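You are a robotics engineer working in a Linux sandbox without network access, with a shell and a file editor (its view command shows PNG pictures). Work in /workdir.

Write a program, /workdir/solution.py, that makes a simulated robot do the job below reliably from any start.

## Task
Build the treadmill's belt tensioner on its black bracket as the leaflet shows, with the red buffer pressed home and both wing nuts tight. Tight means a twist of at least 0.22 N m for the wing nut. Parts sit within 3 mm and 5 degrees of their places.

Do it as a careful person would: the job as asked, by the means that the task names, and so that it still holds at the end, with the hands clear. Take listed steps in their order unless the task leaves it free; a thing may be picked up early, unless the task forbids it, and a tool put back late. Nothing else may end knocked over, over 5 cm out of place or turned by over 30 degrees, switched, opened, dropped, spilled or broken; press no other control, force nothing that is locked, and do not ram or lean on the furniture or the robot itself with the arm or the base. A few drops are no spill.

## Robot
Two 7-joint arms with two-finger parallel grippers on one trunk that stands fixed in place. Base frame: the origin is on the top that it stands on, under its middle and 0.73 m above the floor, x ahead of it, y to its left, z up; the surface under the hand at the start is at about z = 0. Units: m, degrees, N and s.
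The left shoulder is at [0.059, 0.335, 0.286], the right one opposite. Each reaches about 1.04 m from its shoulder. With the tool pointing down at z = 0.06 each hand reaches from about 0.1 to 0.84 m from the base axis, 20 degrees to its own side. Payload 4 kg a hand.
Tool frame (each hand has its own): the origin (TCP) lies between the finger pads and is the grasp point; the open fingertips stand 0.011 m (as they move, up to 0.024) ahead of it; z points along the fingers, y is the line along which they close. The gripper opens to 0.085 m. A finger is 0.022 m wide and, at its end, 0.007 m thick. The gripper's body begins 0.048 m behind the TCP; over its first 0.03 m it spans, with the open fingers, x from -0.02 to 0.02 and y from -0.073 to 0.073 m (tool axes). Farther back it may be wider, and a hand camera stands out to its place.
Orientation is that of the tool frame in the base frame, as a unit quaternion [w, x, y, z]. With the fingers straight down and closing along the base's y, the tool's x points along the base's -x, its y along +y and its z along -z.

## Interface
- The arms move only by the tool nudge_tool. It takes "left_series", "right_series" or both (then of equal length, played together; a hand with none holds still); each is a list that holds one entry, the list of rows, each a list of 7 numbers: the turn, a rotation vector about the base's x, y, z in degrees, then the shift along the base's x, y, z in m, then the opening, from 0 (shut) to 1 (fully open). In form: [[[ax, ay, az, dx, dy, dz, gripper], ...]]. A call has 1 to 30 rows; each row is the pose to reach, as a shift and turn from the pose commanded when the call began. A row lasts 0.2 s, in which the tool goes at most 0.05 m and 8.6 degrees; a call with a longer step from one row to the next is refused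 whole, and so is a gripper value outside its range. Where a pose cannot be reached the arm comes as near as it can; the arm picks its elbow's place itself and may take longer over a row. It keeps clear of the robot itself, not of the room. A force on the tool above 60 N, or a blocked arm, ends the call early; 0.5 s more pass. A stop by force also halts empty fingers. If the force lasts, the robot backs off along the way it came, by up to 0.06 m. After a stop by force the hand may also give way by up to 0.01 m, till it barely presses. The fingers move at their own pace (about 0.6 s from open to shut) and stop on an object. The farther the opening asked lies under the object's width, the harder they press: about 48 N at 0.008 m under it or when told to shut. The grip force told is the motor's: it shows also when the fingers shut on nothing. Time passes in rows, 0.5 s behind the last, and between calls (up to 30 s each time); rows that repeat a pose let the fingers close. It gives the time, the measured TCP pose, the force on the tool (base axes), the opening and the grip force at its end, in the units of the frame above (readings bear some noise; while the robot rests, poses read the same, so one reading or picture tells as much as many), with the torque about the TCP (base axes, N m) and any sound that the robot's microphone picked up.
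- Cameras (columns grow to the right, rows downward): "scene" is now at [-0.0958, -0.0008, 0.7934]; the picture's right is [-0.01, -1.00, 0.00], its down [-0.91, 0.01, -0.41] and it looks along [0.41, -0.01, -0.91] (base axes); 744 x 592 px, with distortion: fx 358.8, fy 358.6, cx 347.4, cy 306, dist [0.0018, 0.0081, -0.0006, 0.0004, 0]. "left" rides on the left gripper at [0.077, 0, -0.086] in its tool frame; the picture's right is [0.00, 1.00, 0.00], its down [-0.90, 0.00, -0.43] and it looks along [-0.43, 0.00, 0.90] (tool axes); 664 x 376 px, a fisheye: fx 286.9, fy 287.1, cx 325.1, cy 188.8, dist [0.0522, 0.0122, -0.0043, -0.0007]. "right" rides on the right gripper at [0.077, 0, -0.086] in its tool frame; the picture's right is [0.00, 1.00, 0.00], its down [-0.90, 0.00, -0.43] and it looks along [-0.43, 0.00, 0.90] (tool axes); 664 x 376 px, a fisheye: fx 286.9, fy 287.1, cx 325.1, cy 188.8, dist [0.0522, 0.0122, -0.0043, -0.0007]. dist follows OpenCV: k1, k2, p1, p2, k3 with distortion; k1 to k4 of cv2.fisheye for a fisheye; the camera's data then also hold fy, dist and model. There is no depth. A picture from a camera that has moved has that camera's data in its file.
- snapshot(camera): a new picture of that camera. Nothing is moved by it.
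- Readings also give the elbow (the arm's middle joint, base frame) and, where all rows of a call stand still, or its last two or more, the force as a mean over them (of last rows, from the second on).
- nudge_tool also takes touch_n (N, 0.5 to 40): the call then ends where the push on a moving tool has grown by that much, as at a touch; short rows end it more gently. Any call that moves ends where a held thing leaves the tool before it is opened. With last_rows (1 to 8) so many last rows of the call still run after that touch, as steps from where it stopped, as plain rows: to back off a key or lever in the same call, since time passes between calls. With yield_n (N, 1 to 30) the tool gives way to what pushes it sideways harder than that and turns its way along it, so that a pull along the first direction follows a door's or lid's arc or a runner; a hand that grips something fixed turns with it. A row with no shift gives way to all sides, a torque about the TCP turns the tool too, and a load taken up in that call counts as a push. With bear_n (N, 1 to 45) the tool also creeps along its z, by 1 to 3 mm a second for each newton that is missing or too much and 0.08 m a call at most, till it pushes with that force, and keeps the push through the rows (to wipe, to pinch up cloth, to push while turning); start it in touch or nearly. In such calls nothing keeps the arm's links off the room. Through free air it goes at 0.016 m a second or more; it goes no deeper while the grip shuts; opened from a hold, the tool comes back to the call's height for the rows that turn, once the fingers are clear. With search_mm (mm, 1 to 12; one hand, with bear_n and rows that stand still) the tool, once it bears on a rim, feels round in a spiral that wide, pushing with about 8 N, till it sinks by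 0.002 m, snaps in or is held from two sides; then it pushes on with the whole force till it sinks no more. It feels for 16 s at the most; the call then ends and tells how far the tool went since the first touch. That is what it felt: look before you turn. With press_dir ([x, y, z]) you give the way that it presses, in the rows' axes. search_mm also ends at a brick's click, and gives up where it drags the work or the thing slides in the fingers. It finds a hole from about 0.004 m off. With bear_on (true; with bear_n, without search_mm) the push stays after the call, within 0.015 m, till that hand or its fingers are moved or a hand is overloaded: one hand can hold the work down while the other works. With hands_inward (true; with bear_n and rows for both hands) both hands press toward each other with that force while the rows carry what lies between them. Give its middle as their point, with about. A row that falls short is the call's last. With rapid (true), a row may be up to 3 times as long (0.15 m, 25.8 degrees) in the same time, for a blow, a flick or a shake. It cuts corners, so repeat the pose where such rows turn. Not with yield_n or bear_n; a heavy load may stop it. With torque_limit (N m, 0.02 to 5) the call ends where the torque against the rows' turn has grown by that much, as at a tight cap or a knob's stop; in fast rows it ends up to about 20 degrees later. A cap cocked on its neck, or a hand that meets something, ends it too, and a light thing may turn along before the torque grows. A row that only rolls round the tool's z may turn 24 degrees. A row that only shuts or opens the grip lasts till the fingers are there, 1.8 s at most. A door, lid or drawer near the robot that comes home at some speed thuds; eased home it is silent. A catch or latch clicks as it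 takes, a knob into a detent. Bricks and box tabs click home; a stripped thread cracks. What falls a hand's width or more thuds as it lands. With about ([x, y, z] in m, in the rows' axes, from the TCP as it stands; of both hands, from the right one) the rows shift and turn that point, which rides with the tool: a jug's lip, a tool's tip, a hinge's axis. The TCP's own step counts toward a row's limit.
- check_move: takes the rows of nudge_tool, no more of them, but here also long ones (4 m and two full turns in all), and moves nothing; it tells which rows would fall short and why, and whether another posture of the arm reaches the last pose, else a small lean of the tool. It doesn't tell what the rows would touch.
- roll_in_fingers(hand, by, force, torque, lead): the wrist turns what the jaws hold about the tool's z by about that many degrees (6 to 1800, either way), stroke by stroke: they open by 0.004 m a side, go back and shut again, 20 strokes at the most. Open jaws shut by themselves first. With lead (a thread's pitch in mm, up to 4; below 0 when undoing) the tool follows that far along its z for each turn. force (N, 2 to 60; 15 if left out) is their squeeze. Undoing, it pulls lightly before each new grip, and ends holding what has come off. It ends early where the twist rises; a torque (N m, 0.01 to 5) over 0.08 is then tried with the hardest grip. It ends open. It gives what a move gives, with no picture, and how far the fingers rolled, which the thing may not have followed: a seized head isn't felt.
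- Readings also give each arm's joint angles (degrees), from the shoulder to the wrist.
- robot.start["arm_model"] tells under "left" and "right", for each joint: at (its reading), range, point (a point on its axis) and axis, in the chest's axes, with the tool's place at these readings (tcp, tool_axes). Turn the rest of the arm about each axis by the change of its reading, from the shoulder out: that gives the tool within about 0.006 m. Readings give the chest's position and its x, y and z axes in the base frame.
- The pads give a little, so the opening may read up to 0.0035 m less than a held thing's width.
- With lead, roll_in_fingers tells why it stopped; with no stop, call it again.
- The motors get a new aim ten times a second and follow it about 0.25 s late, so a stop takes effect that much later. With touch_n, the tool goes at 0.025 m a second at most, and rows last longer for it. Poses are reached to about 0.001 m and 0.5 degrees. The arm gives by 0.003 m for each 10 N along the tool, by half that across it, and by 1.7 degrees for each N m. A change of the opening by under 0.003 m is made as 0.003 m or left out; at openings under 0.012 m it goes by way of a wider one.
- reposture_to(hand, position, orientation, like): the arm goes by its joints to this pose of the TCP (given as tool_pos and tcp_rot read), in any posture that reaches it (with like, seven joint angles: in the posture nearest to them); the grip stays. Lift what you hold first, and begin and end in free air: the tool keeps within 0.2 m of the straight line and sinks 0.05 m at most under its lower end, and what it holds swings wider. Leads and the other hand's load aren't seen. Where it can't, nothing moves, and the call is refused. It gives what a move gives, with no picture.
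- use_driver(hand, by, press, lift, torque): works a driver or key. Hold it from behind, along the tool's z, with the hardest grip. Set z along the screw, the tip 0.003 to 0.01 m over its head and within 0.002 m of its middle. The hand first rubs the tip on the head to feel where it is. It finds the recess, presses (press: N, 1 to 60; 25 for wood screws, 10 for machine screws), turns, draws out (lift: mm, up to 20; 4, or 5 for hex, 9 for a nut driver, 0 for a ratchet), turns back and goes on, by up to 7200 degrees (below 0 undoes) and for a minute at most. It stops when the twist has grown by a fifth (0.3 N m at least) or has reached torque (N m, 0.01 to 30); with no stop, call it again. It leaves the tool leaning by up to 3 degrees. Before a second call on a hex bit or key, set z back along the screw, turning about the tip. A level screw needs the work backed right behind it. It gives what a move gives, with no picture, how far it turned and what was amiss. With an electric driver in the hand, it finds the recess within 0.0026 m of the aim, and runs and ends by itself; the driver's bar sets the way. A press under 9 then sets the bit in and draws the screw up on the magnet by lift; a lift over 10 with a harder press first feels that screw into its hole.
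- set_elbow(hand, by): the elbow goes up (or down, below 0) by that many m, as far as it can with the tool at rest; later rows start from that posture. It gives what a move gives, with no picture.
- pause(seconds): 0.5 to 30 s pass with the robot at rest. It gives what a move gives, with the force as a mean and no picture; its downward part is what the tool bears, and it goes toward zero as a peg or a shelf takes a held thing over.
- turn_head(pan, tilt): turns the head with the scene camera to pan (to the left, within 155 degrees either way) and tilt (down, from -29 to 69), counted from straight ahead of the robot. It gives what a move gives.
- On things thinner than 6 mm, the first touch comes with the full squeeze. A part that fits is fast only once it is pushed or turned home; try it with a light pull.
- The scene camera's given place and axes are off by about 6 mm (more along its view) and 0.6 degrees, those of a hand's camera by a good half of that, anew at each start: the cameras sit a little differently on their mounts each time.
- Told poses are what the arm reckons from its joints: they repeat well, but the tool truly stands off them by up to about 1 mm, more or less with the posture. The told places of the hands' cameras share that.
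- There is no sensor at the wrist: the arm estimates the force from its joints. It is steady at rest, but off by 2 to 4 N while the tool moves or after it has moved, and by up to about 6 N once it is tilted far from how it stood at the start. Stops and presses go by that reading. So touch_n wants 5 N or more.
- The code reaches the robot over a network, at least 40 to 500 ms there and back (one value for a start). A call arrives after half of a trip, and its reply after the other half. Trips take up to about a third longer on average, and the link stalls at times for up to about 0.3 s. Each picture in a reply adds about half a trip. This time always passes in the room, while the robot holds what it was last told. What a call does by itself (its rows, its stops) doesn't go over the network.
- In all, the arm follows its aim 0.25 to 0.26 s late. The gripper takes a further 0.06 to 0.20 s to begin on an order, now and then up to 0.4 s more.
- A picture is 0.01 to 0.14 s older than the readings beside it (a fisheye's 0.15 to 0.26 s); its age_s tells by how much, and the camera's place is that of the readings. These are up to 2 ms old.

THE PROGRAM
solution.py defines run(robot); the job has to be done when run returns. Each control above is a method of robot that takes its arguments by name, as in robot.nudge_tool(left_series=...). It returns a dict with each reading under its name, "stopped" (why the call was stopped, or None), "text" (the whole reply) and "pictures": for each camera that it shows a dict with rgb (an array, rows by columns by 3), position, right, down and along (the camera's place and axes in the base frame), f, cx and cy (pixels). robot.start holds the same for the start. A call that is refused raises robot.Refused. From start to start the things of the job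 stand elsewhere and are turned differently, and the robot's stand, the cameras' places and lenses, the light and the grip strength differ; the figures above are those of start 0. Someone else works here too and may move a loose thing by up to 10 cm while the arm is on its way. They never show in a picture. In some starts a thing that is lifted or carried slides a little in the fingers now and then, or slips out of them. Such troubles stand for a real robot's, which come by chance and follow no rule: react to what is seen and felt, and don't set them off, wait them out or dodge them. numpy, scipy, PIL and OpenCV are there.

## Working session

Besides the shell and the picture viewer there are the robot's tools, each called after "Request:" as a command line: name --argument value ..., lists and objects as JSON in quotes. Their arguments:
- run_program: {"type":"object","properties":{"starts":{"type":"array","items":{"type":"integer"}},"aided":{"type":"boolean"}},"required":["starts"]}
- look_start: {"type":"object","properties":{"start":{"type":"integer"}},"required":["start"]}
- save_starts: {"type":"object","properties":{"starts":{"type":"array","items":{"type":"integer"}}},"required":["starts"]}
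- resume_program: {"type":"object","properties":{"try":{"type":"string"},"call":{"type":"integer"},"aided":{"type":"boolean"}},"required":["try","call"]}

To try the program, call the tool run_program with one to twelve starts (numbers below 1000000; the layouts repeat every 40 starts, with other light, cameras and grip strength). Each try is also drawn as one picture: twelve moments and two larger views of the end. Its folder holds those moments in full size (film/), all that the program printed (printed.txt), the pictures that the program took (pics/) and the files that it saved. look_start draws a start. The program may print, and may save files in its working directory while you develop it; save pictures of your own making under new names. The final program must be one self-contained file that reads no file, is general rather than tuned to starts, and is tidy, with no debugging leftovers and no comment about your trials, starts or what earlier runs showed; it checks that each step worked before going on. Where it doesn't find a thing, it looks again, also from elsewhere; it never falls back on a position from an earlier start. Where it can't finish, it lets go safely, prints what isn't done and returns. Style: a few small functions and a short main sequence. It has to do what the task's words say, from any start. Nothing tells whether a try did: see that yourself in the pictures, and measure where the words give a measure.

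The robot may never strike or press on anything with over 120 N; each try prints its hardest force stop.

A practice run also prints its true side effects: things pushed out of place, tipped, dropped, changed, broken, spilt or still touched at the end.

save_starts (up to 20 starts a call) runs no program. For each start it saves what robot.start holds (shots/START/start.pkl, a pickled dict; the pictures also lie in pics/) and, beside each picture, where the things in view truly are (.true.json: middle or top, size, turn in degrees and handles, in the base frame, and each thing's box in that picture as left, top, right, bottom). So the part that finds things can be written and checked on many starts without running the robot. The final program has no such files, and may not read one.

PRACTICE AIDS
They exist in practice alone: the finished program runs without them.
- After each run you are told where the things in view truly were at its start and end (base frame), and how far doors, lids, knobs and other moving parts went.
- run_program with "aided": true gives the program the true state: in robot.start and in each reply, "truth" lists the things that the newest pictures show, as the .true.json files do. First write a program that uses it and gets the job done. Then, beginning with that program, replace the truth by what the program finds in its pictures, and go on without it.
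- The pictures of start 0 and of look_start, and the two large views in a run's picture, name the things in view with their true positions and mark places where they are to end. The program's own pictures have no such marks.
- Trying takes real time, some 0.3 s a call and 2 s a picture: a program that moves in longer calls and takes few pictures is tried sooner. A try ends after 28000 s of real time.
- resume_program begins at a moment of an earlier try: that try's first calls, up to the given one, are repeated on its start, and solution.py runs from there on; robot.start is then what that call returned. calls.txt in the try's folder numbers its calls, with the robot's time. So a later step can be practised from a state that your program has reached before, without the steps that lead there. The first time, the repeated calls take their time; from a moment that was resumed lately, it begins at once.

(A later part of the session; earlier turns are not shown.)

```bash
cd /workdir; cat dev/build.sh; cat dev/py; cat dev/smoke.py; cat dev/mc.py
```

```text
#!/bin/bash
# build.sh [tails]: with tails = development build; without = clean build (trace lines dropped)
cd /workdir
python3 - "$@" <<'PY'
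import sys, glob, re
parts = [open(f).read().strip('\n') for f in sorted(glob.glob('src/*.py'))]
core = '\n\n\n'.join(parts) + '\n'
open('dev/core.py', 'w').write(core)
clean = re.sub(r'(?m)^ *trace\(.*\n', '', core)
open('dev/clean.py', 'w').write(clean)
open('solution.py', 'w').write(core + ''.join('\n\n' + open(f'dev/{t}.py').read() for t in sys.argv[1:]) if sys.argv[1:] else clean)
PY
python3 -m py_compile solution.py dev/clean.py && wc -l solution.py && grep -nE '^.{121,}$' dev/clean.py
true
#!/bin/bash
cd /workdir/dev; PYTHONPATH=$PYTHONPATH:/workdir/dev exec python3 "$@"
"""Runs solution.py against a crude stand-in robot with vision stubbed out, to catch slips in the code."""
import sys, os, pickle, numpy as np
sys.path.insert(0, '/workdir/dev'); os.makedirs('/tmp/smoke', exist_ok=True); os.chdir('/tmp/smoke')
from tools import calls, Rotation
import e5
S = {'__name__': 'solution'}; exec(compile(open('/workdir/solution.py').read(), 'solution.py', 'exec'), S)
pose, inv = S['pose'], np.linalg.inv
run = '014_start' + (sys.argv[1] if len(sys.argv) > 1 else '63'); ref = e5.setup(run); C = calls(run)
pic = next(c[2]['pictures']['right'] for c in C if c[0] == 'snapshot' and c[1]['camera'] == 'right')
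class Fake:
    class Refused(Exception): pass
    def __init__(self):
        self.start = C[0][2]; self.r = dict(self.start); self.strokes = 0
        self.T = {h: pose(np.multiply(self.r[h + '_tool_pos'], 1000), Rotation.from_quat(np.roll(self.r[h + '_tcp_rot'], -1)).as_rotvec(degrees=True)) for h in ('left', 'right')}
    def reply(self, stopped=None):
        for h, T in self.T.items():
            self.r[h + '_tool_pos'] = T[:3, 3] / 1000; self.r[h + '_tcp_rot'] = np.roll(Rotation.from_matrix(T[:3, :3]).as_quat(), 1)
        return dict(self.r, stopped=stopped, text='', heard='snap')
    def nudge_tool(self, touch_n=None, torque_limit=None, **series):
        (key, (rows,)), = series.items(); h = key[:-7]; rows = np.array(rows); assert 1 <= len(rows) <= 30 and (0 <= rows[:, 6]).all() and (rows[:, 6] <= 1).all()
        full = np.vstack([np.zeros(7), rows]); assert np.linalg.norm(np.diff(full[:, 3:6], axis=0), axis=1).max() <= .05
        R = Rotation.from_rotvec(full[:, :3], degrees=True); assert np.degrees((R[1:] * R[:-1].inv()).magnitude()).max() <= 8.6
        row, stopped, o = rows[-1], None, rows[-1][6] * 85.3
        if torque_limit:
            self.strokes += 1
            if self.strokes % 13 in (12, 0): row, stopped = rows[0], 'torque'
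        if touch_n and sys._getframe(1).f_code.co_name != 'x' and any(f.name.startswith('press') for f in __import__('traceback').extract_stack()): row = row + [0, 0, 0, 0, 0, 0.004, 0]; stopped = 'line'
        if any(f.name == 'bear_down' for f in __import__('traceback').extract_stack()): row = row * [0, 0, 0, 0, 0, 0, 1]; stopped = 'x'
        self.T[h] = S['placed'](pose(turn=row[:3]) @ self.T[h], self.T[h][:3, 3] + 1000 * row[3:6])
        was = 1000 * self.r[h + '_finger_gap']
        if o < was - 9.5 or o > was: self.r[h + '_finger_gap'] = (16 if o == 0 and (was > 40 or abs(was - 16) < .01) and any(f.name == "screw" for f in __import__("traceback").extract_stack()) else o + 6 if o < was and any(f.name == 'grip' for f in __import__('traceback').extract_stack()) else o) / 1000; self.r[h + '_finger_force'] = 30 * (o < was)
        return self.reply(stopped)
    def check_move(self, **k): return {'text': ''}
    def reposture_to(self, hand, position, orientation, like):
        self.T[hand] = pose(np.multiply(position, 1000), Rotation.from_quat(np.roll(orientation, -1)).as_rotvec(degrees=True)); return self.reply()
    def snapshot(self, camera):
        M = self.T[camera] @ S['MOUNT']
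        return dict(self.reply(), pictures={camera: dict(pic, position=M[:3, 3] / 1000, right=M[:3, 0], down=M[:3, 1], along=M[:3, 2])})
real = dict(S); Job = S['Job']; JOB = []
init = Job.__init__
def remember(self, robot): init(self, robot); JOB.append(self)
Job.__init__ = remember
def refine(shape, start, views, *a, **k): real['refine'](shape, start, views, *a[:1], widths=(2,)); return start
S['refine'] = refine; S['agreement'] = lambda *a: (real['agreement'](*a), 0.8)[1]; S['find_mount'] = lambda v: S['MOUNT'].copy()
S['scan'] = lambda shape, guesses, *a, **k: (guesses[0], 0.7)
def fit_lying(kind, middle, views, *a, **k):
    T = min((p for p in JOB[0].loose if p.kind == kind), key=lambda p: np.linalg.norm(p.middle - middle)).pose
    return (pose((*T[:2, 3], 9), S['swing'](T[:3, 2], S['UP'])) @ S['placed'](T, (0, 0, 0)) if kind in ('nut', 'spacer') and .8 < T[2, 2] < .92 else T), 0.8
S['fit_lying'] = fit_lying; S['shows_holes'] = lambda T, v: 0
S['Overview'].find_board = lambda self: ref.board; S['Overview'].keep_to = lambda self, b: None
S['Overview'].find_parts = lambda self, *a: JOB[0].loose or [S['Part'](p.kind, p.pose) for p in ref.loose]
S['run'](Fake()); print('fitted', len(JOB[0].fitted) - 1)
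if os.path.exists('trace.txt'): os.system('grep -A30 Traceback trace.txt | tail -8')
"""Planner on random resting places: mc.py FIRST LAST [kinds] | mc.py list n,n,n"""
from tools import *
import glob,os
RUNS=[os.path.basename(d) for d in sorted(glob.glob('/workdir/runs/02[24]_start*'))]
STATES=[(run,a[1],m) for run in RUNS for c,a,m in calls(run,'trace') if a[0]=='fetch']
STATES=[s for s in STATES if any(k==s[1] for k,_ in s[2]['loose'])]
with open('/workdir/runs/024_start125/calls.pkl','rb') as f: START=pickle.load(f)[2]
class R: start=START
REST={'bush':[rot_y(0),rot_y(113),rot_y(90),rot_y(180)],'buffer':[rot_y(0),rot_y(107),rot_y(107),rot_y(180)],'washer':[rot_y(0)],
 'arm':[rot_y(0),rot_y(0),rot_x(90),rot_x(-90)],'nut':[rot_y(0),rot_x(90)@rot_z(18),rot_x(90)@rot_z(-18),rot_x(123),rot_y(180)],
 'spacer':[rot_y(0),rot_y(90)],'bearing':[rot_y(0),rot_y(0),rot_y(90)],'pulley':[rot_y(0),rot_y(90)],'guide':[rot_y(0),rot_y(90),rot_y(90),rot_x(90),rot_y(180)]}
FOOT=Shape([Cylinder(50,0,60),*(Cylinder(50,0,900,59,y) for y in (335,-335))])
LEAF=Shape([box(-365,68,256,450,-17,200)])
def sample(seed):
    g=np.random.default_rng(seed); run,kind,m=STATES[g.integers(len(STATES))]
    job=Job(R); job.board=m['board']; job.ground=Relief([(s,job.board) for s in (BOARD,PLATE,BEHIND)],job.ground)
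    job.fitted=[Part(k,T) for k,T in m['fitted']]; job.loose=[Part(k,T) for k,T in m['loose']]
    step=job.steps_left()[0]; part=next(p for p in job.loose if p.kind==kind)
    real=Relief([(FOOT,np.eye(4)),(BOARD,job.board),(PLATE,job.board),(LEAF,job.board),*job.things(but=part)])
    a,b=part.middle[:2],job.seat(step)[:2,3]
    while True:
        turn=rot_z(g.uniform(0,360))@REST[kind][g.integers(len(REST[kind]))]
        def settle(xy):
            T=pose((*xy,0))@resting(part.shape,turn,0); z=-real.room([T],part.shape.points,0)[0]
            lv=min(LEVELS,key=lambda l:abs(l-z)); h=real.heights[real.cells(apply(T,part.shape.middle))]
            return (lifted(T,lv),lv) if abs(lv-z)<1 and abs(h-lv)<1 and xy[0]>-40 else (None,z)
        xy=a+g.uniform(0,.7)*(b-a)+g.normal(0,35,2); T,lv=settle(xy)
        if T is None: continue
        if g.random()<.4 and kind not in('arm','guide'):
            d=unit(g.normal(size=2))
            for _ in range(int(g.uniform(10,70))):
                T2,z=settle(xy+2*d)
                if T2 is None and z>lv+1: break
                xy=xy+2*d
                if T2 is not None: T,lv=T2,z
        part.pose=T if kind=='guide' else tidied(kind,T,[])
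        return job,step,part
def solve(job,step,part):
    log=''
    for it in range(7):
        plan=next((p for p in job.plans(part,step,None) if next(p[1].routes(part.pose@inv(p[2].grip),p[3]@inv(p[2].grip),job.relief(but=part)),None)),None)
        if plan:
            cost,hand,hold,goal=plan; log+=f' {hand.name[0]}{hold.width}:{lean_of(part.pose@inv(hold.grip)):.0f}>{lean_of(goal@inv(hold.grip)):.0f}'
            if norm((goal-job.seat(step))[:2,3])<1: return True,log
            tilt=angle_between(goal[:3,2],UP)
            part.pose=pose((*goal[:2,3],9),swing(goal[:3,2],UP))@placed(goal,(0,0,0)) if tilt<36 else goal
        else:
            relief=Relief(job.things(but=part),job.ground); full=job.relief()
            ways=[w for w in sorted(shoves(job.hands,part,job.board,relief),key=lambda w:w[0]) if full.room(w[2:]@pose((0,0,-70)),np.vstack(hull(0)),7).min()>3]
            if not ways: return False,log+' none'
            way=(ways[0][3]-ways[0][2])[:3,3]*(1,1,0); part.pose=pose(way-4*unit(way))@part.pose; log+=f' s{ways[0][1].name[0]}{lean_of(ways[0][2]):.0f}'
            part.pose=lifted(part.pose,min(0,-relief.room([part.pose],part.shape.points,0)[0]))
    return False,log
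if __name__=='__main__':
    for seed in map(int,sys.argv[2].split(',')) if sys.argv[1]=='list' else range(int(sys.argv[1]),int(sys.argv[2])):
        job,step,part=sample(seed); m=part.middle.round(); loc=apply(inv(job.board),m).round(); tilt=angle_between(part.pose[:3,2],UP); t=time.time()
        ok,log=solve(job,step,part)
        print(seed,'ok  ' if ok else 'FAIL',part.kind,f'tilt {tilt:.0f}',m,'board',loc[:2],log,f'{time.time()-t:.0f}s',flush=True)
```

```bash
cd /workdir; export OMP_NUM_THREADS=1; dev/build.sh t_log t_dev; (time dev/py smoke.py 63) 2>&1 | tail -8 & (dev/py smoke.py 77 2>&1 | tail -8); wait
```

```text
1751 solution.py
fitted 12

real	0m49.918s
user	0m44.943s
sys	0m1.515s
fitted 12
```

```bash
cd /workdir; cat src/f_room.py src/g_hand.py src/i_plan.py
```

```text
# -------------------------------------------------------------------------------------------- free space

PLAY = 14
BEHIND = Shape([Prism([(250, -17), (450, -17), (450, 255), (345, 255)], -400, 105, SIDEWAYS),  # the leaflet
                box(105, 700, 300, 450, -17, 30)])
TRUNK = Shape([Cylinder(50, 0, 62), box(-120, 36, -28, 28, 0, 109), Cylinder(24, 0, 900),
               *(Cylinder(50, 0, 900, 59, y) for y in (335, -335)),
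               *(box(5, 59, y - 36, y + 36, 0, 110) for y in (335, -335))])
LEDGE = Shape([box(36, 74, -28, 28, 88, 109)])  # stands out from the trunk
ROBOT_ITSELF = [(TRUNK, np.eye(4)), (LEDGE, np.eye(4))]


def plate_points(outline, levels, spacing):
    """Points over a plate of each finger, from its outline (y, z) and some levels of x."""
    rim = np.vstack([np.linspace(a, b, 2 + int(norm(np.subtract(b, a)) / spacing)) for a, b in pairwise(outline)])
    return np.array([(x, side * y, z) for x in levels for side in (-1, 1) for y, z in np.unique(rim, axis=0)])


@cache
def hull(gap):
    """Points over the fingers, and over the rest of the hand with its wrist and camera, in the tool frame."""
    y, z = gap / 2, fingertip(gap)
    pads = plate_points([(y, z - 37), (y, z), (y + 8, z), (y + 8, z - 20)], np.linspace(-11, 11, 5), 5)
    knuckles = plate_points([(y + 14, z - 20), (y + 14, z - 32), (y + 26, z - 43), (y + 26, z - 55)], (-9, 0, 9), 6)
    links = plate_points([(0, -50), (13, -50), (y + 7, z - 39), (y + 26, z - 50), (68, -80)], (-19, 0, 19), 12)
    camera = list(product((58, 80, 102), np.linspace(-50, 50, 7), (-80, -120)))
    rings = [circle(38 if depth < 130 else 47, -depth, 15)[0] for depth in range(65, 360, 20)]
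    return np.vstack([pads, knuckles]), np.vstack([links, camera, *rings])


def closing_fingers(width):
    """Points over the way that the fingers go as they close on a thing, short of the thing itself."""
    gaps = width + 10, min(width + PLAY, OPEN)
    return np.vstack([hull(gap)[0] + (fingertip(width) - fingertip(gap)) * UP for gap in gaps])


class Relief:
    """How high things stand at each place of the table, on a grid of 1 mm."""

    corner, size = np.array([-300, -950]), (1200, 1900)

    def __init__(self, things, ground=None):
        self.heights = ground.heights.copy() if ground else np.zeros(self.size, np.float32)
        self.widened = {}
        for shape, T in things:
            for solid in shape.solids:
                cells = self.cells(apply(T, solid.corners))
                area = tuple(slice(axis.min(), axis.max() + 1) for axis in cells)
                feet = np.moveaxis(np.mgrid[area], 0, -1).reshape(-1, 2) + self.corner
                begin, end = solid.span(apply(inv(T), np.c_[feet, 0 * feet[:, 0]]), T[2:3, :3])
                tops = np.where(end > begin, end, 0).reshape(self.heights[area].shape)
                self.heights[area] = np.maximum(self.heights[area], tops)

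    def cells(self, points):
        return tuple((points[..., k] - self.corner[k] + 0.5).astype(int).clip(0, self.size[k] - 1) for k in (0, 1))

    def room(self, poses, points, margin):
        """For each pose, how far its points stay above everything that stands within a margin around them."""
        if margin not in self.widened:
            disc = cv2.getStructuringElement(cv2.MORPH_ELLIPSE, (2 * margin + 1,) * 2)
            self.widened[margin] = cv2.dilate(self.heights, disc)
        points = apply(np.asarray(poses), points)
        return (points[..., 2] - self.widened[margin][self.cells(points)]).min(-1)

    def crowding(self, tools, width):
        """For each pose of a hand that grips or lets go, a cost for being close to things; infinite if it touches."""
        near, far = closing_fingers(width), hull(width)[1]
        costs = np.where(self.room(tools, near, 2) > 0, 0, np.inf)
        free = np.isfinite(costs)
        tools = tools[free]
        around = self.room(tools, far, 14)
        costs[free] = (np.where((self.room(tools, far, 7) > 3) & (around > -150), 0, np.inf) + 6 * (around < 12)
                       + 6 * (self.room(tools, near, 4) < 0) + 2 * (self.room(tools, near, 7) < 0))
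        return costs

    def is_well_clear(self, tools, points, margin=14):
        """Whether the points of a hand keep a good distance, also from things that may have been moved."""
        return (self.room(tools, points, margin) > 15) & (apply(np.asarray(tools), points)[..., 2].min(-1) > 95)
# ------------------------------------------------------------------------------------------------ hands

UPPER_ARM, FOREARM, WRIST = 421.0, 314.0, 309.5
NOTHING = np.zeros((0, 3))


def between(a, b, share):
    return placed(pose(turn=share * turn_of(b @ inv(a))) @ a, a[:3, 3] + share * (b[:3, 3] - a[:3, 3]))


def in_rows(goals, step=48):
    """Poses that lead straight from goal to goal, by at most a step in each row."""
    poses = []
    for a, b in pairwise(goals):
        count = 1 + int(max(norm((b - a)[:3, 3]) / step, norm(turn_of(b @ inv(a))) / 8.4))
        poses += [between(a, b, (k + 1) / count) for k in range(count)]
    return poses


def lean_and_yaw(tool):
    lean = swing(-UP, tool[:3, 2])
    return lean, heading(-(pose(turn=-lean) @ tool)[:2, 0])


def upright_tool(x, y, z, yaw=180):
    return pose((x, y, z)) @ rot_z(yaw) @ DOWN


class Hand:
    """One arm with its gripper and camera. It keeps track of the pose that was commanded last."""

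    def __init__(self, robot, name):
        self.robot, self.name = robot, name
        self.side = 1 if name == "left" else -1
        self.shoulder = 1000 * np.add(robot.start["chest position"], robot.start["arm_model"][name]["point"][1])
        self.home, self.rest = upright_tool(340, 130 * self.side, 180), upright_tool(300, 700 * self.side, 350)
        self.mount, self.opening, self.load, self.heard = MOUNT, OPEN, NOTHING, ""
        self.read(robot.start)
        self.aim = self.pose

    def read(self, reply):
        self.pose = pose(np.multiply(reply[self.name + "_tool_pos"], 1000),
                         Rotation.from_quat(np.roll(reply[self.name + "_tcp_rot"], -1)).as_rotvec(degrees=True))
        self.force = np.array(reply[self.name + "_contact_force"])
        self.gap = 1000 * reply[self.name + "_finger_gap"]
        self.is_holding = reply[self.name + "_finger_force"] > 1.5
        self.heard += reply.get("heard") or ""
        self.joints = reply[self.name + "_joint angles"]
        return reply["stopped"] or ("out of reach" if "out of reach" in reply["text"] else None)

    def series(self, poses):
        """The rows for a run of poses, counted from the aim."""
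        rows, last = [], np.zeros(3)
        for T in poses:
            turn = turn_of(T @ inv(self.aim))
            last = turn - 360 * unit(turn) if norm(turn - last) > 180 else turn
            rows.append(np.r_[last, (T - self.aim)[:3, 3] / 1000, self.opening / OPEN].tolist())
        return {self.name + "_series": [rows]}

    def order(self, control, **arguments):
        """Has the robot do something. Tells why it stopped short, if it did."""
        try:
            return self.read(control(**arguments))
        except self.robot.Refused as refusal:
            raise Trouble(f"the {self.name} arm cannot do as asked: {refusal}") from refusal

    def play(self, poses, **options):
        """Goes through the poses, a row each. Tells why it stopped short, if it did."""
        for first in range(0, len(poses), 30):
            rows = poses[first:first + 30]
            stopped = self.order(self.robot.nudge_tool, **self.series(rows), **options)
            if stopped and "line" in stopped:
                way = unit((rows[-1] - self.aim)[:3, 3])
                self.aim = pose(way * (way @ (self.pose - self.aim)[:3, 3])) @ self.aim
            else:
                self.aim = self.pose if stopped else rows[-1]
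            if stopped:
                return stopped
        return None

    def move(self, *goals, step=48, rest=0, opening=None, **options):
        self.opening = self.opening if opening is None else min(opening, OPEN)
        poses = in_rows([self.aim, *goals], step) or [self.aim]
        return self.play(poses + poses[-1:] * rest, **options)

    def height_over(self, T):
        return self.pose[2, 3] - T[2, 3]

    def let_go(self, width, rise=30):
        self.move(opening=width + PLAY, rest=1)
        self.load = NOTHING
        self.move(lifted(self.aim, rise), step=15)

    def set_down(self):
        """Lowers what it still holds till that touches something, and lets go of it there."""
        if len(self.load) and self.is_holding:
            self.move(lifted(self.aim, -apply(self.aim, self.load)[:, 2].min()), step=4, touch_n=7)
            self.let_go(self.gap)
        self.load = NOTHING

    def look(self):
        return View(self.robot.snapshot(camera=self.name)["pictures"][self.name], self.pose, self.mount, self.gap)

    def straighten(self):
        """Goes to its place of rest in the usual posture: elbow up, and the wrist in the middle of its range."""
        self.move(lifted(self.aim, max(0, 350 - self.aim[2, 3])))
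        stopped = self.order(self.robot.reposture_to, hand=self.name, position=(self.rest[:3, 3] / 1000).tolist(),
                             orientation=np.roll(Rotation.from_matrix(self.rest[:3, :3]).as_quat(), 1).tolist(),
                             like=[-heading(self.rest[:3, 3] - self.shoulder), 20, 0, 80, 0, 80, 0])
        self.aim = self.pose if stopped else self.rest

    def is_twisted(self):
        return self.joints[1] < 0 or abs(self.joints[2]) > 65 or self.joints[5] < -20

    def posture(self, tools):
        """With the elbow up: the wrist's distance from the shoulder, its bend and its roll."""
        ahead, outward = tools[..., :3, 2], tools[..., :3, 0]
        span = tools[..., :3, 3] - WRIST * ahead - self.shoulder
        length, along = norm(span)[..., None], unit(span)
        to_elbow = (UPPER_ARM ** 2 - FOREARM ** 2 + length ** 2) / (2 * length)
        rise = np.sqrt(np.maximum(UPPER_ARM ** 2 - to_elbow ** 2, 0))
        forearm = unit(span - to_elbow * along - rise * unit(UP - along * along[..., 2:]))
        back = unit(np.cross(forearm, np.cross(UP, along)))
        back = back - (dot(back, ahead) / (1.001 + dot(forearm, ahead)))[..., None] * (forearm + ahead)
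        roll = np.arctan2(dot(np.cross(back, outward), ahead), dot(back, outward))
        return length[..., 0], angle_between(forearm, ahead), np.degrees(roll)

    def strain(self, tools):
        """For each pose, a cost for being awkward to reach; infinite where it is out of reach."""
        length, bend, roll = self.posture(tools)
        cost = (roll / 55) ** 2 + np.maximum(abs(length - 470) - 160, 0) / 8 + np.maximum(bend - 90, 0) / 3
        reached = (length > 256) & (length < 712) & (bend < 110) & (abs(roll) < 140)
        return np.where(reached, cost + lean_of(tools) / 8 + (lean_of(tools) / 14) ** 2, np.inf)

    def points(self):
        return np.vstack([*hull(round(self.gap)), *hull(round(self.opening)), self.load])

    def arc(self, start, goal, height):
        """Poses that lead up to a height, round the arm's own foot and down to the goal."""
        ends = [lifted(T, max(0, height - apply(T, self.points())[:, 2].min())) for T in (start, goal)]
        (lean0, yaw0), (lean1, yaw1) = (lean_and_yaw(T) for T in ends)
        wrists = [apply(T, (0, 0, -WRIST)) - self.shoulder for T in ends]
        roll0, roll1 = self.posture(np.array(ends))[2]
        expected = wrap(heading(wrists[1]) - heading(wrists[0])) - (roll1 - roll0)
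        yaw = expected + wrap(yaw1 - yaw0 - expected)
        nearest = min(290, *(norm(wrist[:2]) for wrist in wrists))
        poses = [ends[0]]
        for share in np.linspace(0, 1, 2 + int(max(norm(wrists[1] - wrists[0]) / 140, abs(yaw) / 50)))[1:-1]:
            T = pose(turn=lean0 + share * (lean1 - lean0)) @ rot_z(yaw0 + share * yaw) @ DOWN
            wrist = wrists[0] + share * (wrists[1] - wrists[0])
            wrist[:2] *= max(1, nearest / norm(wrist[:2]))
            x, y, _ = self.shoulder + wrist + WRIST * T[:3, 2]
            poses.append(placed(T, (x, y, ends[0][2, 3] + share * (ends[1][2, 3] - ends[0][2, 3]))))
        return poses + [ends[1], goal]

    def routes(self, start, goal, relief):
        """Yields ways to the goal that pass well above everything: straight ones first, then by way of home."""
        for margin, stops, height in product((14, 4), ([], [self.home]), (105, 135, 190, 280)):
            poses = [T for a, b in pairwise([start, *stops, goal]) for T in self.arc(a, b, height)]
            if relief.is_well_clear(in_rows(poses[:-1]), self.points(), margin).all():
                yield poses

    def can_follow(self, poses):
        try:
            return "short" not in self.robot.check_move(**self.series(poses))["text"]
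        except self.robot.Refused:
            return False

    def travel(self, goal, relief, then=()):
        """Goes to the goal, if it can get there and on through the poses that follow."""
        for poses in islice(self.routes(self.aim, goal, relief), 5):
            if self.can_follow([*poses, *then]):
                if self.move(*poses, rest=2):
                    raise Trouble(f"the {self.name} hand was stopped on its way")
                return True
        return False
# --------------------------------------------------------------------------------------------- planning

Step = namedtuple("Step", "kind base x z entry straddle")
STEPS = [  # where each part sits on its base, how far above that it engages, and the opening that presses it
    Step("bush", "bracket", 0, 0, 20, 13),
    Step("buffer", "bracket", 50, 0, 21, 0),
    Step("arm", "bracket", 0, 8, 11.5, 22),
    Step("washer", "bracket", 0, 22, 21, 13),
    Step("nut", "bracket", 0, 26, 17, None),
    Step("spacer", "arm", 95, 12, 40, 13),
    Step("bearing", "arm", 95, 24, 29.7, 14),
    Step("pulley", "arm", 95, 24, 9, 34),
    Step("bearing", "arm", 95, 43, 14, 14),
    Step("washer", "arm", 95, 52, 22, 13),
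    Step("nut", "arm", 95, 56, 18, None),
    Step("guide", "bracket", 138, 0, 25, 0),
]
HUB, PITCH, TWIST = 10, 1.25, 0.42

Faces = namedtuple("Faces", "width low high tips headings places cost", defaults=(range(0, 360, 15), [np.eye(4)], 0))
WING_TIPS = Faces(39, 11, 18, 6.5, (90, 270), cost=30)
NUT_ENDS = Faces(19, -3, 3, -7, (0, 180), [pose((0, 0, 9.5), (90, 0, 0))], cost=60)
FACES = {  # where a part can be held: how wide it is between which heights, and how far down the fingertips go
    "bush": [Faces(18, 8, 22, 9), Faces(30, 0, 8, 1)], "buffer": [Faces(16, 8, 23, 9), Faces(26, 0, 8, 1)],
    "washer": [Faces(25, 0, 4, 0.5)], "spacer": [Faces(18, 0, 12, 1.5)], "bearing": [Faces(30, 0, 9, 5)],
    "pulley": [Faces(55, 0, 28, 0.5)],
    "arm": [Faces(36, 0, 12, 1.5, (0, 180), [pose((x, 0, 0)) for x in (-5, 5, 15, 25, 40, 55, 70, 105)]),
            Faces(10, 26, 50, 30, (90, 270), [pose((95, 0, 0))], cost=60)],
    "nut": [Faces(16, 0, HUB, 2, (0, 180)), WING_TIPS, NUT_ENDS],
    "guide": [Faces(72, 32, 62, 37, (0, 180)), Faces(72, 0, 30, 5, (0, 180)),
              Faces(18, 32, 62, 37, (90, 270), [pose((0, y, 0)) for y in (-24, 0, 24)]),
              Faces(62, -9, 9, -8, (0, 180), [pose((0, y, 31)) @ SIDEWAYS for y in (-18, 0, 18)], cost=40)],
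}
Hold = namedtuple("Hold", "cost grip width")
Goals = namedtuple("Goals", "poses costs lean on_seat")


def covered(faces, poses):
    """How long a stretch of the faces lies between the pads, for poses of the faces in the tool frame."""
    lines = list(product((-1, 1), (-1.4, 0, 1.4), np.linspace(faces.low, faces.high, 9)))
    points = apply(poses, [(x, side * faces.width / 2, z) for side, x, z in lines])
    behind = fingertip(faces.width) - points[..., 2]
    inside = (abs(points[..., 0]) < 10.7) & (behind > 0.2) & (behind > abs(points[..., 0]) - 8.5) & (behind < 36)
    return inside.reshape(-1, 2, 27).mean(2).min(1) * (faces.high - faces.low)


def holds_on(faces, part, hand, relief):
    """The ways of taking a part by some faces; the fingers go as far down as their surroundings allow."""
    middle = (faces.low + faces.high) / 2
    frames = chain(part.pose, faces.places, [rot_z(a) for a in faces.headings])
    roll = wrap(2 * heading(frames[0, 2])) / 2 if faces is WING_TIPS and abs(part.pose[2, 2]) < 0.7 else 0
    ways = chain(pose((0, 0, middle), (0, 0, np.clip(roll, -22, 22))), [rot_y(a) for a in range(0, 360, 10)],
                 [pose((x, 0, middle - faces.tips - fingertip(faces.width))) for x in (0, -3.5, 3.5, -7, 7)])
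    tools, frames = chain(frames, ways), np.repeat(frames, len(ways), 0)
    steepest = 6 if faces is WING_TIPS and part.pose[2, 2] < 0.7 else 22 if faces is NUT_ENDS else 62
    keep = (lean_of(tools) < steepest) & np.isfinite(hand.strain(tools))
    tools, frames = tools[keep], frames[keep]
    upward = UP - tools[:, :3, 1] * tools[:, 2:3, 1]
    for most in (2, 2, 2, 2, 4, 8):
        lack = np.clip(0.4 - relief.room(tools, closing_fingers(faces.width), 2), 0, most)
        tools[:, :3, 3] += lack[:, None] * upward / upward[:, 2:]
    rests = inv(tools) @ frames
    stretch = covered(faces, rests)
    costs = (40 / np.clip(stretch, 0.1, 14) + 0.4 * abs(apply(rests, (0, 0, middle))[:, 0]) + faces.cost
             + 0.1 * norm(apply(tools, (0, 0, 18)) - part.middle) + hand.strain(tools) + hand.strain(lifted(tools, 90)))
    keep = (stretch > 2) & np.isfinite(costs)
    costs = costs[keep] + relief.crowding(tools[keep], faces.width)
    return [Hold(cost, inv(tool) @ part.pose, faces.width) for cost, tool in zip(costs, tools[keep]) if cost < np.inf]


def seat_goals(step, seat, lean):
    """The poses in which a part may be let go on its seat."""
    yaws = {"arm": [0], "guide": [0, 180]}.get(step.kind, range(0, 360, 15))
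    drops = [drop + (step.entry - HUB) * (step.kind == "nut") for drop in (0, 2, 4.5, 8, 12)]
    drops = [drop for drop in drops if drop < step.entry - 3.5]
    poses = chain([lifted(seat, drop) for drop in drops], [rot_z(yaw) for yaw in yaws])
    return Goals(poses, 2.0 * np.repeat(drops, len(yaws)), lean, True)


def upright_turns(part):
    """The ways in which a part may be set down so that it stands; a small one that lay may drop the last bit."""
    righting = swing(part.pose[:3, 2], UP)
    tilts = (0, 14, 27, 35) if norm(righting) > 45 and part.kind != "guide" else (0,)
    yaws = [rot_z(yaw) for yaw in range(0, 360, 30)]
    return chain(yaws, [pose(turn=righting - tilt * unit(righting)) for tilt in tilts], part.pose)


def lying_turns(part):
    """The ways in which a part may be laid on its side, so that a hand can stand it up from there."""
    sides = {"arm": [rot_x(90)], "nut": [rot_x(90), rot_x(123), rot_x(150)],
             "guide": [rot_y(90), rot_y(-90)]}.get(part.kind, [rot_y(90)])
    sides = [part.pose] if abs(part.pose[2, 2]) < 0.3 else sides
    return [rot_z(way - heading(side[:3, 2])) @ side for side in sides for way in (60, 90, 120, -60, -90, -120)]


def board_goals(part, turns, board, fitters, relief):
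    """The poses, turned in one of these ways, in which a part may be laid on the board for a hand that can fit it."""
    spots = apply(board, list(product(range(-230, 350, 20), range(-50, 210, 20), [-8])))
    shifts = [pose(spot) for spot in spots]
    strains = np.min([hand.strain(chain(shifts, upright_tool(0, 0, 25))) for hand in fitters], 0)
    goals = []
    for turn in turns:
        poses = chain(shifts, resting(part.shape, turn, 0))
        corners = apply(inv(board) @ poses, part.shape.corners[::5]) * (1, 1, 0)
        is_on_board = (BOARD.solids[0].distance(corners - 12 * UP) < 0).all(1)
        is_free = is_on_board & (relief.room(poses, part.shape.points, 14) > -0.5)
        costs = (strains + norm(spots - apply(board, FREE_MIDDLE)) / 15 + (angle_between(turn[:3, 2], UP) / 5.5) ** 2
                 + 15 * (relief.room(poses, part.shape.points, 30) < -0.5) + np.where(is_free, 0, np.inf))
        goals += [(poses[k], costs[k]) for k in np.argsort(costs)[:150] if costs[k] < np.inf]
    return Goals(np.array([T for T, _ in goals]), np.array([cost for _, cost in goals]), 66, False)


def best_goals(hand, hold, goals, relief, slack=0):
    """The best few of the goals for a part that is held in this way, with their costs."""
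    tools = goals.poses @ inv(hold.grip)
    costs = goals.costs + hand.strain(tools) + hand.strain(lifted(tools, 80))
    if goals.on_seat:
        lever = norm((apply(tools, (0, 0, 18)) - goals.poses[:, :3, 3])[:, :2])
        costs += np.where(lever < 80, 1.5 * np.maximum(lever - 16, 0), np.inf)
    best = np.argsort(costs)
    best = best[np.isfinite(costs[best]) & (lean_of(tools[best]) < goals.lean)]
    best = best[relief.room(tools[best], hull(hold.width)[1][::5], 7) > 3][:120]
    costs = costs[best] + relief.crowding(lifted(tools[best], slack), hold.width)
    return [(costs[k], goals.poses[best[k]]) for k in np.argsort(costs)[:4] if costs[k] < np.inf]


def ranked_plans(hands, holds, goals, relief):
    """The cheapest ways of taking a part to one of the goals, as (cost, hand, hold, goal)."""
    plans = []
    for hand, extra in hands.items() if len(goals.poses) else ():
        cosines = [min((goals.poses[:, 2, :3] @ -hold.grip[2, :3]).max(), 1) for hold in holds[hand]]
        leans = np.degrees(np.arccos(cosines))
        order = np.argsort([hold.cost + 2 * (lean / 12) ** 2 for hold, lean in zip(holds[hand], leans)])
        found = ((holds[hand][k], cost, goal) for k in [k for k in order if leans[k] < goals.lean][:250]
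                 for cost, goal in best_goals(hand, holds[hand][k], goals, relief)[:1])
        plans += [(extra + hold.cost + cost, hand, hold, goal) for hold, cost, goal in islice(found, 25)]
    return sorted(plans, key=lambda plan: plan[0])


def stances(height):
    """Poses of the shut hand for pushing a thing of some height along x from the origin, and a cost for each."""
    poses, costs = [], []
    for tool in chain(leans(20, 35, 50), [rot_z(yaw) @ DOWN for yaw in range(0, 360, 90)]):
        points = apply(tool, np.vstack(hull(0)))
        floor = points[:, 2].min()
        tip, low = (points[points[:, 2] < floor + level] for level in (min(height, 10), height))
        for aside in (0, -4, 4):
            poses.append(pose((-4 - low[:, 0].max(), aside - tip[:, 1].mean(), -floor)) @ tool)
            costs.append(5 * abs(aside) + 5 * (low[:, 0].max() - tip[:, 0].max()) + 15 * (abs(tool[0, 1]) < 0.5))
    return np.array(poses), np.array(costs)


def shove_ways(part, board, relief):
    """Yields the ways along which a part can slide, as (cost, frame with x along the way, steps)."""
    for way, length in product(range(0, 360, 20), (25, 45)):
        frame = pose(part.middle) @ rot_z(way)
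        steps = [pose(share * length * frame[:3, 0]) for share in np.linspace(0, 1, 7)]
        places = chain(steps[2:], part.pose)
        floors = relief.room(places, part.shape.points, 0)
        if floors.min() > -1.5 and floors[-1] < 3:
            crowded = sum(relief.room(places[-1], part.shape.points, margin) < -1.5 for margin in (4, 7, 14, 30))
            yield 15 * crowded + 0.7 * norm(places[-1, :3, 3] - apply(board, FREE_MIDDLE)) + length / 3, frame, steps


def shoves(hands, part, board, relief):
    """Yields ways of pushing a part to a freer place with the shut fingers, as (cost, hand, first pose, last pose)."""
    levels, (fingers, body) = apply(part.pose, part.shape.corners)[:, 2], hull(0)
    poses, extras = stances(np.ptp(levels) - 1.5)
    for cost, frame, steps in shove_ways(part, board, relief):
        ahead, aside, _ = apply(inv(frame) @ part.pose, part.shape.points).T
        tools = chain(steps, frame, pose((ahead[abs(aside) < 16].min(), 0, 0)), poses).reshape(len(steps), -1, 4, 4)
        drops = relief.room(tools, fingers, 2).min(0) - 1.5
        tools[..., 2, 3] -= drops
        is_clear = ((drops > min(0, part.middle[2] + 6 - levels.max())) & (relief.room(tools[::2], body, 14).min(0) > 3)
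                    & (LEDGE.distance(apply(tools[::3], np.vstack(hull(0)))).min((0, 2)) > 10))
        for hand in hands:
            costs = np.where(is_clear, cost + extras + hand.strain(tools[::6]).max(0) + 100 * (drops < 0), np.inf)
            yield from ((costs[k], hand, *tools[::6, k]) for k in np.argsort(costs)[:3] if costs[k] < np.inf)


def sights(hand, part, relief):
    """Pairs of poses from which a hand can have a close look at a part, best first."""
    tools = chain(pose(part.middle), leans(18, 36), [rot_z(yaw) @ DOWN for yaw in range(0, 360, 30)],
                  [pose((-50, 0, -distance)) for distance in (100, 130, 170)])
    pairs = tools[:, None] @ [pose((0, side * (50 + 0.4 * part.shape.radius), 0)) for side in (-1, 1)]
    eyes = apply(pairs, MOUNT[:3, 3])
    hidden = sum(shape.hides(eyes.reshape(-1, 3), part.middle).reshape(-1, 2).sum(1) for shape in (TRUNK, LEDGE))
    costs = hand.strain(pairs).mean(1) + norm(tools[:, :3, 3] - part.middle) / 8 + 50 * hidden
    if part.kind == "guide":  # one of its end faces has to show, to tell where its holes are
        facing = abs(unit(eyes - part.middle) @ part.pose[:3, 2]).max(1)
        costs += 300 * np.maximum(0.65 - facing, 0)
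    reached = pairs[np.argsort(costs)[:np.isfinite(costs).sum()]]
    return [pair for pair in reached if relief.is_well_clear(pair, hand.points()).all()]
```

```bash
cd /workdir; cat src/j_table.py src/k_take.py src/n_main.py
```

```text
# ------------------------------------------------------------------------------------------------ table

SURVEY = [(370, 450, 0), (370, 120, 0), (210, 120, 15), (240, 520, 15)]


class Missing(Trouble):
    """A part is not where it was thought to be."""


class Job:
    """What is known of the table, and the two hands that work on it."""

    def __init__(self, robot):
        self.hands = [Hand(robot, "right"), Hand(robot, "left")]
        self.ground, self.board = Relief([(TRUNK, np.eye(4))]), None
        self.loose, self.fitted, self.misses, self.surveys = [], [], [], 0

    def things(self, but=None):
        return [part for part in self.fitted + self.loose if part is not but]

    def steps_left(self):
        return STEPS[len(self.fitted[1:]):]

    def relief(self, but=None):
        return Relief([(LEDGE, np.eye(4)), *self.things(but)], self.ground)

    def base(self, kind):
        return next(part for part in self.fitted if part.kind == kind)

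    def seat(self, step):
        return self.base(step.base).pose @ pose((step.x, 0, step.z))

    def active_hand(self):
        return max(self.hands, key=lambda hand: norm((hand.aim - hand.rest)[:3, 3]))

    def misses_of(self, part):
        """How often a part was not found, or not caught, at the place where this one lies."""
        return sum(kind == part.kind and norm(place - part.middle) < 15 for kind, place in self.misses)

    def park(self, hand):
        if not np.allclose(hand.aim, hand.rest) and (hand.is_twisted() or not hand.travel(hand.rest, self.relief())):
            hand.straighten()

    def use(self, hand):
        """Makes room for a hand, and sees to it that its arm is in the usual posture."""
        for other in self.hands:
            if other is not hand:
                self.park(other)
        if hand.is_twisted():
            hand.straighten()

    def sweep(self, hand):
        """Pictures of one hand's side of the table, from other places than the last time."""
        self.use(hand)
        hand.opening, shift = OPEN, [(0, 0, 0), (-30, -50, 0), (-15, 60, 0)][self.surveys % 3]
        poses = [upright_tool(x, hand.side * y, 275) @ rot_y(-lean) for x, y, lean in np.add(SURVEY, shift)]
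        views = [hand.look() for T in poses if hand.travel(T, self.relief())]
        hand.mount = find_mount(views) if hand.mount is MOUNT else hand.mount
        for view in views:
            view.mount = hand.mount
        return views

    def survey(self):
        """Looks over the table for the parts that are still needed."""
        for hand in self.hands if self.board is None else ():
            hand.straighten()
        overview = Overview([view for hand in self.hands for view in self.sweep(hand)], self.misses_of)
        self.surveys += 1
        if self.board is None:
            self.board = overview.find_board()
            self.ground = Relief([(shape, self.board) for shape in (BOARD, PLATE, BEHIND)], self.ground)
            self.fitted = [Part("bracket", self.board)]
        overview.keep_to(self.board)
        kinds = [step.kind for step in self.steps_left()]
        self.loose = overview.find_parts(kinds, ROBOT_ITSELF + self.fitted, (PLATE, self.board))
        trace("survey", self.board, *(f"{p.kind} {np.round(p.middle)}" for p in self.loose))

    def goal_sets(self, part, step, seat_too=True):
        """Yields where a part may go next, the best kind of place first."""
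        seat, relief = self.seat(step), self.relief(but=part)
        above = chain(pose(seat[:3, 3]), [upright_tool(0, 0, 25, yaw) for yaw in (120, 180, 240)])
        fitters = [hand for hand in self.hands if hand.strain(above).min() < np.inf] or self.hands
        if seat_too:
            yield seat_goals(step, seat, 16)
        yield board_goals(part, upright_turns(part), self.board, fitters, relief)
        if seat_too and part.kind not in ("buffer", "arm", "guide"):
            yield seat_goals(step, seat, 56)
        yield board_goals(part, lying_turns(part), self.board, fitters, relief)

    def plans(self, part, step, favourite):
        """Yields ways of bringing a part nearer to its seat, best first."""
        relief = self.relief()
        wings_and_hub = apply(part.pose, [(-22, 0, 14), (0, 0, HUB / 2), (22, 0, 14)])
        is_steady = part.pose[2, 2] > 0.9 or np.ptp(self.ground.heights[self.ground.cells(wings_and_hub)]) < 1
        usable = [faces for faces in FACES[part.kind] if is_steady or faces is not WING_TIPS]
        holds = {hand: [hold for faces in usable for hold in holds_on(faces, part, hand, relief)]
                 for hand in self.hands}
        hands = {hand: 0 if hand is favourite else 8 for hand in self.hands}
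        for goals in self.goal_sets(part, step):
            yield from ranked_plans(hands, holds, goals, self.relief(but=part))[:18:3]

    def approach(self, options, part):
        """Brings an empty hand to the first of some (hand, poses) that it can go through."""
        relief = self.relief(but=part)
        for hand, (first, *then) in options:
            self.use(hand)
            if norm(turn_of(first @ inv(hand.aim))) < 25 and norm((first - hand.aim)[:2, 3]) < 25:
                if not hand.move(first, step=10, rest=1):
                    return hand, then
            elif hand.travel(first, relief, then):
                return hand, then
        raise Trouble(f"the {part.kind} cannot be reached on its seat")
# --------------------------------------------------------------------------------------- taking parts up

def close_views(job, hand, part):
    """Two pictures of a part from close by, or none if the hand cannot get there."""
    job.use(hand)
    hand.opening, relief = OPEN, job.relief()
    for first, second in sights(hand, part, relief)[:12:2]:
        if hand.travel(first, relief, [second]):
            views = [hand.look()]
            hand.move(second, rest=2)
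            return [view.among(ROBOT_ITSELF + job.things(but=part)) for view in (*views, hand.look())]
    return []


def inspect(job, hand, part):
    """Has a close look at a loose part, to know just how it lies. Tells whether the hand got there."""
    views = close_views(job, hand, part)
    if not views:
        return False
    level = max(11, apply(part.pose, part.shape.corners)[:, 2].min() - 6)
    T, quality = fit_lying(part.kind, part.middle, views, level)
    trace("inspect", hand.name, part.kind, part.pose, T, quality)
    if quality < (0.58 if job.misses_of(part) < 2 else 0.4):
        raise Missing(f"the {part.kind} is no longer where it was")
    if part.kind == "washer" and quality < 0.65 and quality < fit_lying("nut", part.middle, views, level)[1]:
        raise Missing("what looked like a washer is a wing nut")
    part.pose = tidied(part.kind, T, views, part.pose[:3, 2])
    return True


def shove(job, part):
    """Pushes a part a little way with the shut fingers, to where there is more room for taking it."""
    below, relief = Relief(job.things(but=part), job.ground), job.relief()
    part.pose = lifted(part.pose, -max(below.room([part.pose], part.shape.points, 0)[0], -5))
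    drawn_back = pose((0, 0, -70))
    ways = sorted(shoves(job.hands, part, job.board, below), key=lambda way: way[0])
    ways = [way for way in ways if relief.room(way[2:] @ drawn_back, np.vstack(hull(0)), 7).min() > 3]
    for _, hand, first, last in ways[:40:5]:
        job.use(hand)
        hand.opening = 0
        if hand.travel(first @ drawn_back, relief, [first, last, last @ drawn_back]):
            trace("shove", hand.name, first, last, lean_of(first))
            if not hand.move(first, step=4, touch_n=9):
                hand.move(last, step=4, touch_n=12)
            along = unit((last - first)[:3, 3])
            part.pose = pose(along * max(0, along @ (hand.aim - first)[:3, 3] - 4)) @ part.pose
            back = pose(-3 * along) @ hand.aim
            hand.move(back, back @ drawn_back, step=10)
            return


def grip(job, hand, part, hold):
    """Looks once more from just above a part, takes it and lifts it."""
    views = [hand.look().among(job.things(but=part))]
    T, quality = scan(part.shape, [part.pose], views, (4, 4, 0), 1, (2, 2, 0.01, 0.01, 0.01, 2))
    trace("before grip", (T - part.pose)[:3, 3], quality)
    if quality < 0.38:
        raise Missing(f"the {part.kind} is no longer where it was")
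    part.pose, tool = T, T @ inv(hold.grip)
    hand.move(placed(tool, (*tool[:2, 3], hand.aim[2, 3])))
    hand.move(lifted(tool, -2.2 if hold.width == WING_TIPS.width else -0.5), step=4, touch_n=9)
    trace("down", (hand.pose - tool)[:3, 3], hand.force)
    if hand.height_over(tool) < 2:
        squash = 0.33 * hold.width if part.kind == "buffer" else 0
        hand.move(opening=hold.width - (squash or 9), rest=2)
        hand.heard = ""
        trace("grip", hand.gap, hand.force, hand.is_holding, (hand.pose - tool)[:3, 3])
        part.grip = inv(lifted(tool, hand.height_over(tool))) @ part.pose
        is_caught = hand.is_holding and -6 - squash < hand.gap - hold.width < 3
        if is_caught and not hand.move(lifted(hand.aim, 25), step=10):
            hand.load = apply(part.grip, part.shape.points)
            return
    hand.let_go(hold.width)
    raise Trouble(f"the fingers did not get hold of the {part.kind}")


def pick_up(job, part, step, favourite):
    """Takes a part in the best way that can be carried through. Gives the hand and its hold, if there is one."""
    for _, hand, hold, goal in job.plans(part, step, favourite):
        job.use(hand)
        hand.opening = min(hold.width + PLAY, OPEN)
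        tool, laden = part.pose @ inv(hold.grip), copy.copy(hand)
        laden.load = apply(hold.grip, part.shape.points) + (0, 0, 5)
        onward = next(laden.routes(tool, goal @ inv(hold.grip), job.relief(but=part)), None)
        clear = apply(part.pose, part.shape.corners)[:, 2].max() - apply(tool, hull(hold.width)[0])[:, 2].min()
        if onward and hand.travel(lifted(tool, clear + 8), job.relief(), [tool, *onward]):
            trace("plan", hand.name, _, hold.width, "lean", lean_of(tool), "then", lean_of(goal @ inv(hold.grip)), goal)
            grip(job, hand, part, hold)
            return hand, hold
    return None


def fetch(job, step):
    """Finds a part for a step and takes it up; one that gives trouble is pushed elsewhere for the next try."""
    parts = [part for part in job.loose if part.kind == step.kind]
    if not parts:
        raise Missing(f"no {step.kind} is to be seen")
    part = min(parts, key=lambda part: (job.misses_of(part), norm(part.middle - job.seat(step)[:3, 3])))
    likely = [hand for _, hand, _, _ in islice(job.plans(part, step, job.active_hand()), 1)]
    try:
        looker = next((hand for hand in likely + job.hands if inspect(job, hand, part)), None)
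        taken = job.misses_of(part) % 3 < 2 and pick_up(job, part, step, looker)
    except Trouble:
        job.misses.append((part.kind, part.middle))
        raise
    if not taken:
        job.misses.append((part.kind, part.middle))
        shove(job, part)
        raise Trouble(f"the {step.kind} could not be taken as it lay")
    return part, *taken
# ------------------------------------------------------------------------------------------ the assembly

def install(job, step):
    """Does one step of the leaflet, with further tries where something goes wrong. Tells whether it is done."""
    is_lost = False
    for _ in range(16):
        try:
            if is_lost or job.board is None:
                job.survey()
            is_lost = False
            part, hand, hold = fetch(job, step)
            if place(job, hand, part, hold, step):
                return fasten(job, hand, part, step)
        except Trouble as trouble:
            print(f"{step.kind}: {trouble}")
            is_lost = isinstance(trouble, Missing)
    return False


def centre_arm(job):
    """Tightening the last nut swings the arm aside; closing the fingers across the pulley brings it back in line."""
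    bracket, arm, pulley = (job.base(kind) for kind in ("bracket", "arm", "pulley"))
    width, axle = FACES["pulley"][0].width, (95, 0, 0)
    tools = chain(bracket.pose, pose(axle), pose((0, 0, 52 + fingertip(width))), [DOWN, rot_z(180) @ DOWN])
    options = sorted(product(job.hands, tools), key=lambda option: option[0].strain(option[1]))
    hand, (tool,) = job.approach([(hand, (lifted(T, 60), T)) for hand, T in options], pulley)
    for _ in range(4):
        hand.move(opening=OPEN, rest=3)
        views = [hand.look()]
        tool = locate(job, bracket, views) @ tool
        locate(job, arm, views)
        aside = apply(inv(bracket.pose) @ arm.pose, axle)[1]
        trace("centre", hand.name, aside)
        if abs(aside) < 0.8:
            return
        if not hand.move(pose(-0.3 * aside * bracket.pose[:3, 1]) @ tool, step=4, touch_n=9):
            hand.move(opening=width - 2, rest=2)
        hand.let_go(width, 60 - hand.height_over(tool))
    print(f"The pulley stands {abs(aside):.1f} mm off the middle of the bracket.")


def assemble(job):
    if all(install(job, step) for step in STEPS):
        centre_arm(job)


def withdraw(job):
    for hand in job.hands:
        job.park(hand)


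def run(robot):
    job = Job(robot)
    for stage in (assemble, withdraw):
        try:
            stage(job)
        except Trouble as trouble:
            print(trouble)
    if job.steps_left():
        print("Not done:", ", ".join(step.kind for step in job.steps_left()))
```

```bash
cd /workdir; export OMP_NUM_THREADS=1; sed -n 1,30p dev/tools.py; (timeout 500 dev/py mc.py 0 50 > /tmp/mc_a.txt 2>&1 &) ; timeout 500 dev/py mc.py 50 100 > /tmp/mc_b.txt 2>&1; sleep 20; cat /tmp/mc_a.txt /tmp/mc_b.txt | grep -c ' ok '; cat /tmp/mc_a.txt /tmp/mc_b.txt | grep -E 'FAIL| s[lr]|Error'
```

```text
import sys, pickle, time
sys.path.insert(0, '/workdir/dev')
from core import *
import core
core.trace = lambda *a, **k: None
np.set_printoptions(suppress=True, precision=2, linewidth=170)
def load(run, name='log.pkl'):
    return pickle.load(open(f'/workdir/runs/{run}/{name}', 'rb'))
def err(mount):
    E = inv(MOUNT) @ mount
    return np.r_[E[:3, 3], turn_of(E)]
def show(T):
    return f'{T[:3, 3]} tilt {angle_between(T[:3, 2], UP):.1f} az {heading(T[:3, 2]):.0f} yaw {heading(T[:3, 0]):.1f}'
def overlay(v, items, centre, half=45, s=4, text=''):
    c = np.round(v.project(np.array(centre, float))).astype(int)
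    im = cv2.getRectSubPix((v.rgb[:, :, ::-1] * 255).astype(np.uint8), (2 * half + 1, 2 * half + 1), (float(c[0]), float(c[1])))
    im = cv2.resize(im, None, fx=s, fy=s, interpolation=cv2.INTER_CUBIC)
    for shape, T in items:
        for u in (v.outline(shape, T)[1] - c + half + .5) * s - .5:
            cv2.circle(im, tuple(int(k) for k in np.round(u)), 1 if s > 2.5 else 0, (255, 0, 255), -1)
    cv2.putText(im, text, (3, 13), 0, 0.45, (0, 255, 255), 1)
    return im
def grid(ims, cols, out='/tmp/s.png'):
    h, w = max(i.shape[0] for i in ims), max(i.shape[1] for i in ims)
    ims = [np.pad(i, ((0, h - i.shape[0]), (0, w - i.shape[1]), (0, 0))) for i in ims]
    while len(ims) % cols: ims.append(0 * ims[0])
    cv2.imwrite(out, np.vstack([np.hstack(ims[i:i + cols]) for i in range(0, len(ims), cols)]))
def calls(run, name='calls'):
    out = []
    with open(f'/workdir/runs/{run}/{name}.pkl', 'rb') as f:
94
15 ok   spacer tilt 90 [171. -58.   9.] board [ 62. -80.]  sl20 l18:15>56 l18:0>0 8s
17 ok   pulley tilt 90 [ 116. -189.   28.] board [ 294. -133.]  sr35 r55:41>48 l55:0>0 7s
28 FAIL nut tilt 180 [ 294. -143.   19.] board [148.  94.]  l16:0>0 sr0 sr0 sr0 sr0 sr0 sr0 39s
40 ok   nut tilt 123 [333. -29.  16.] board [34. 81.]  sr20 l39:3>30 r39:0>63 r16:0>0 8s
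41 FAIL nut tilt 180 [ 293. -112.   19.] board [117.  93.]  l16:0>0 sr0 sr0 sr0 sr0 sr0 sr0 40s
42 ok   nut tilt 123 [335. -39.  16.] board [144.  85.]  sl0 r39:3>30 r39:0>63 l16:0>0 9s
57 ok   nut tilt 123 [331.  64.  16.] board [41. 81.]  sr20 r39:3>30 r39:0>63 l16:0>0 10s
65 FAIL nut tilt 0 [ 505. -127.   10.] board [ 82. 255.]  none 1s
71 FAIL nut tilt 180 [344. -63.  19.] board [68. 93.]  r16:0>0 sr0 sr0 sr0 sr0 sr0 sr0 35s
76 FAIL nut tilt 180 [355.  59.  19.] board [-54. 104.]  l16:0>0 sr0 sr0 sr0 sr0 sr0 sr0 35s
97 FAIL nut tilt 123 [ 299. -157.   24.] board [111.  49.]  sr20 sr20 sr0 sr0 sr0 sr0 sr0 16s
```

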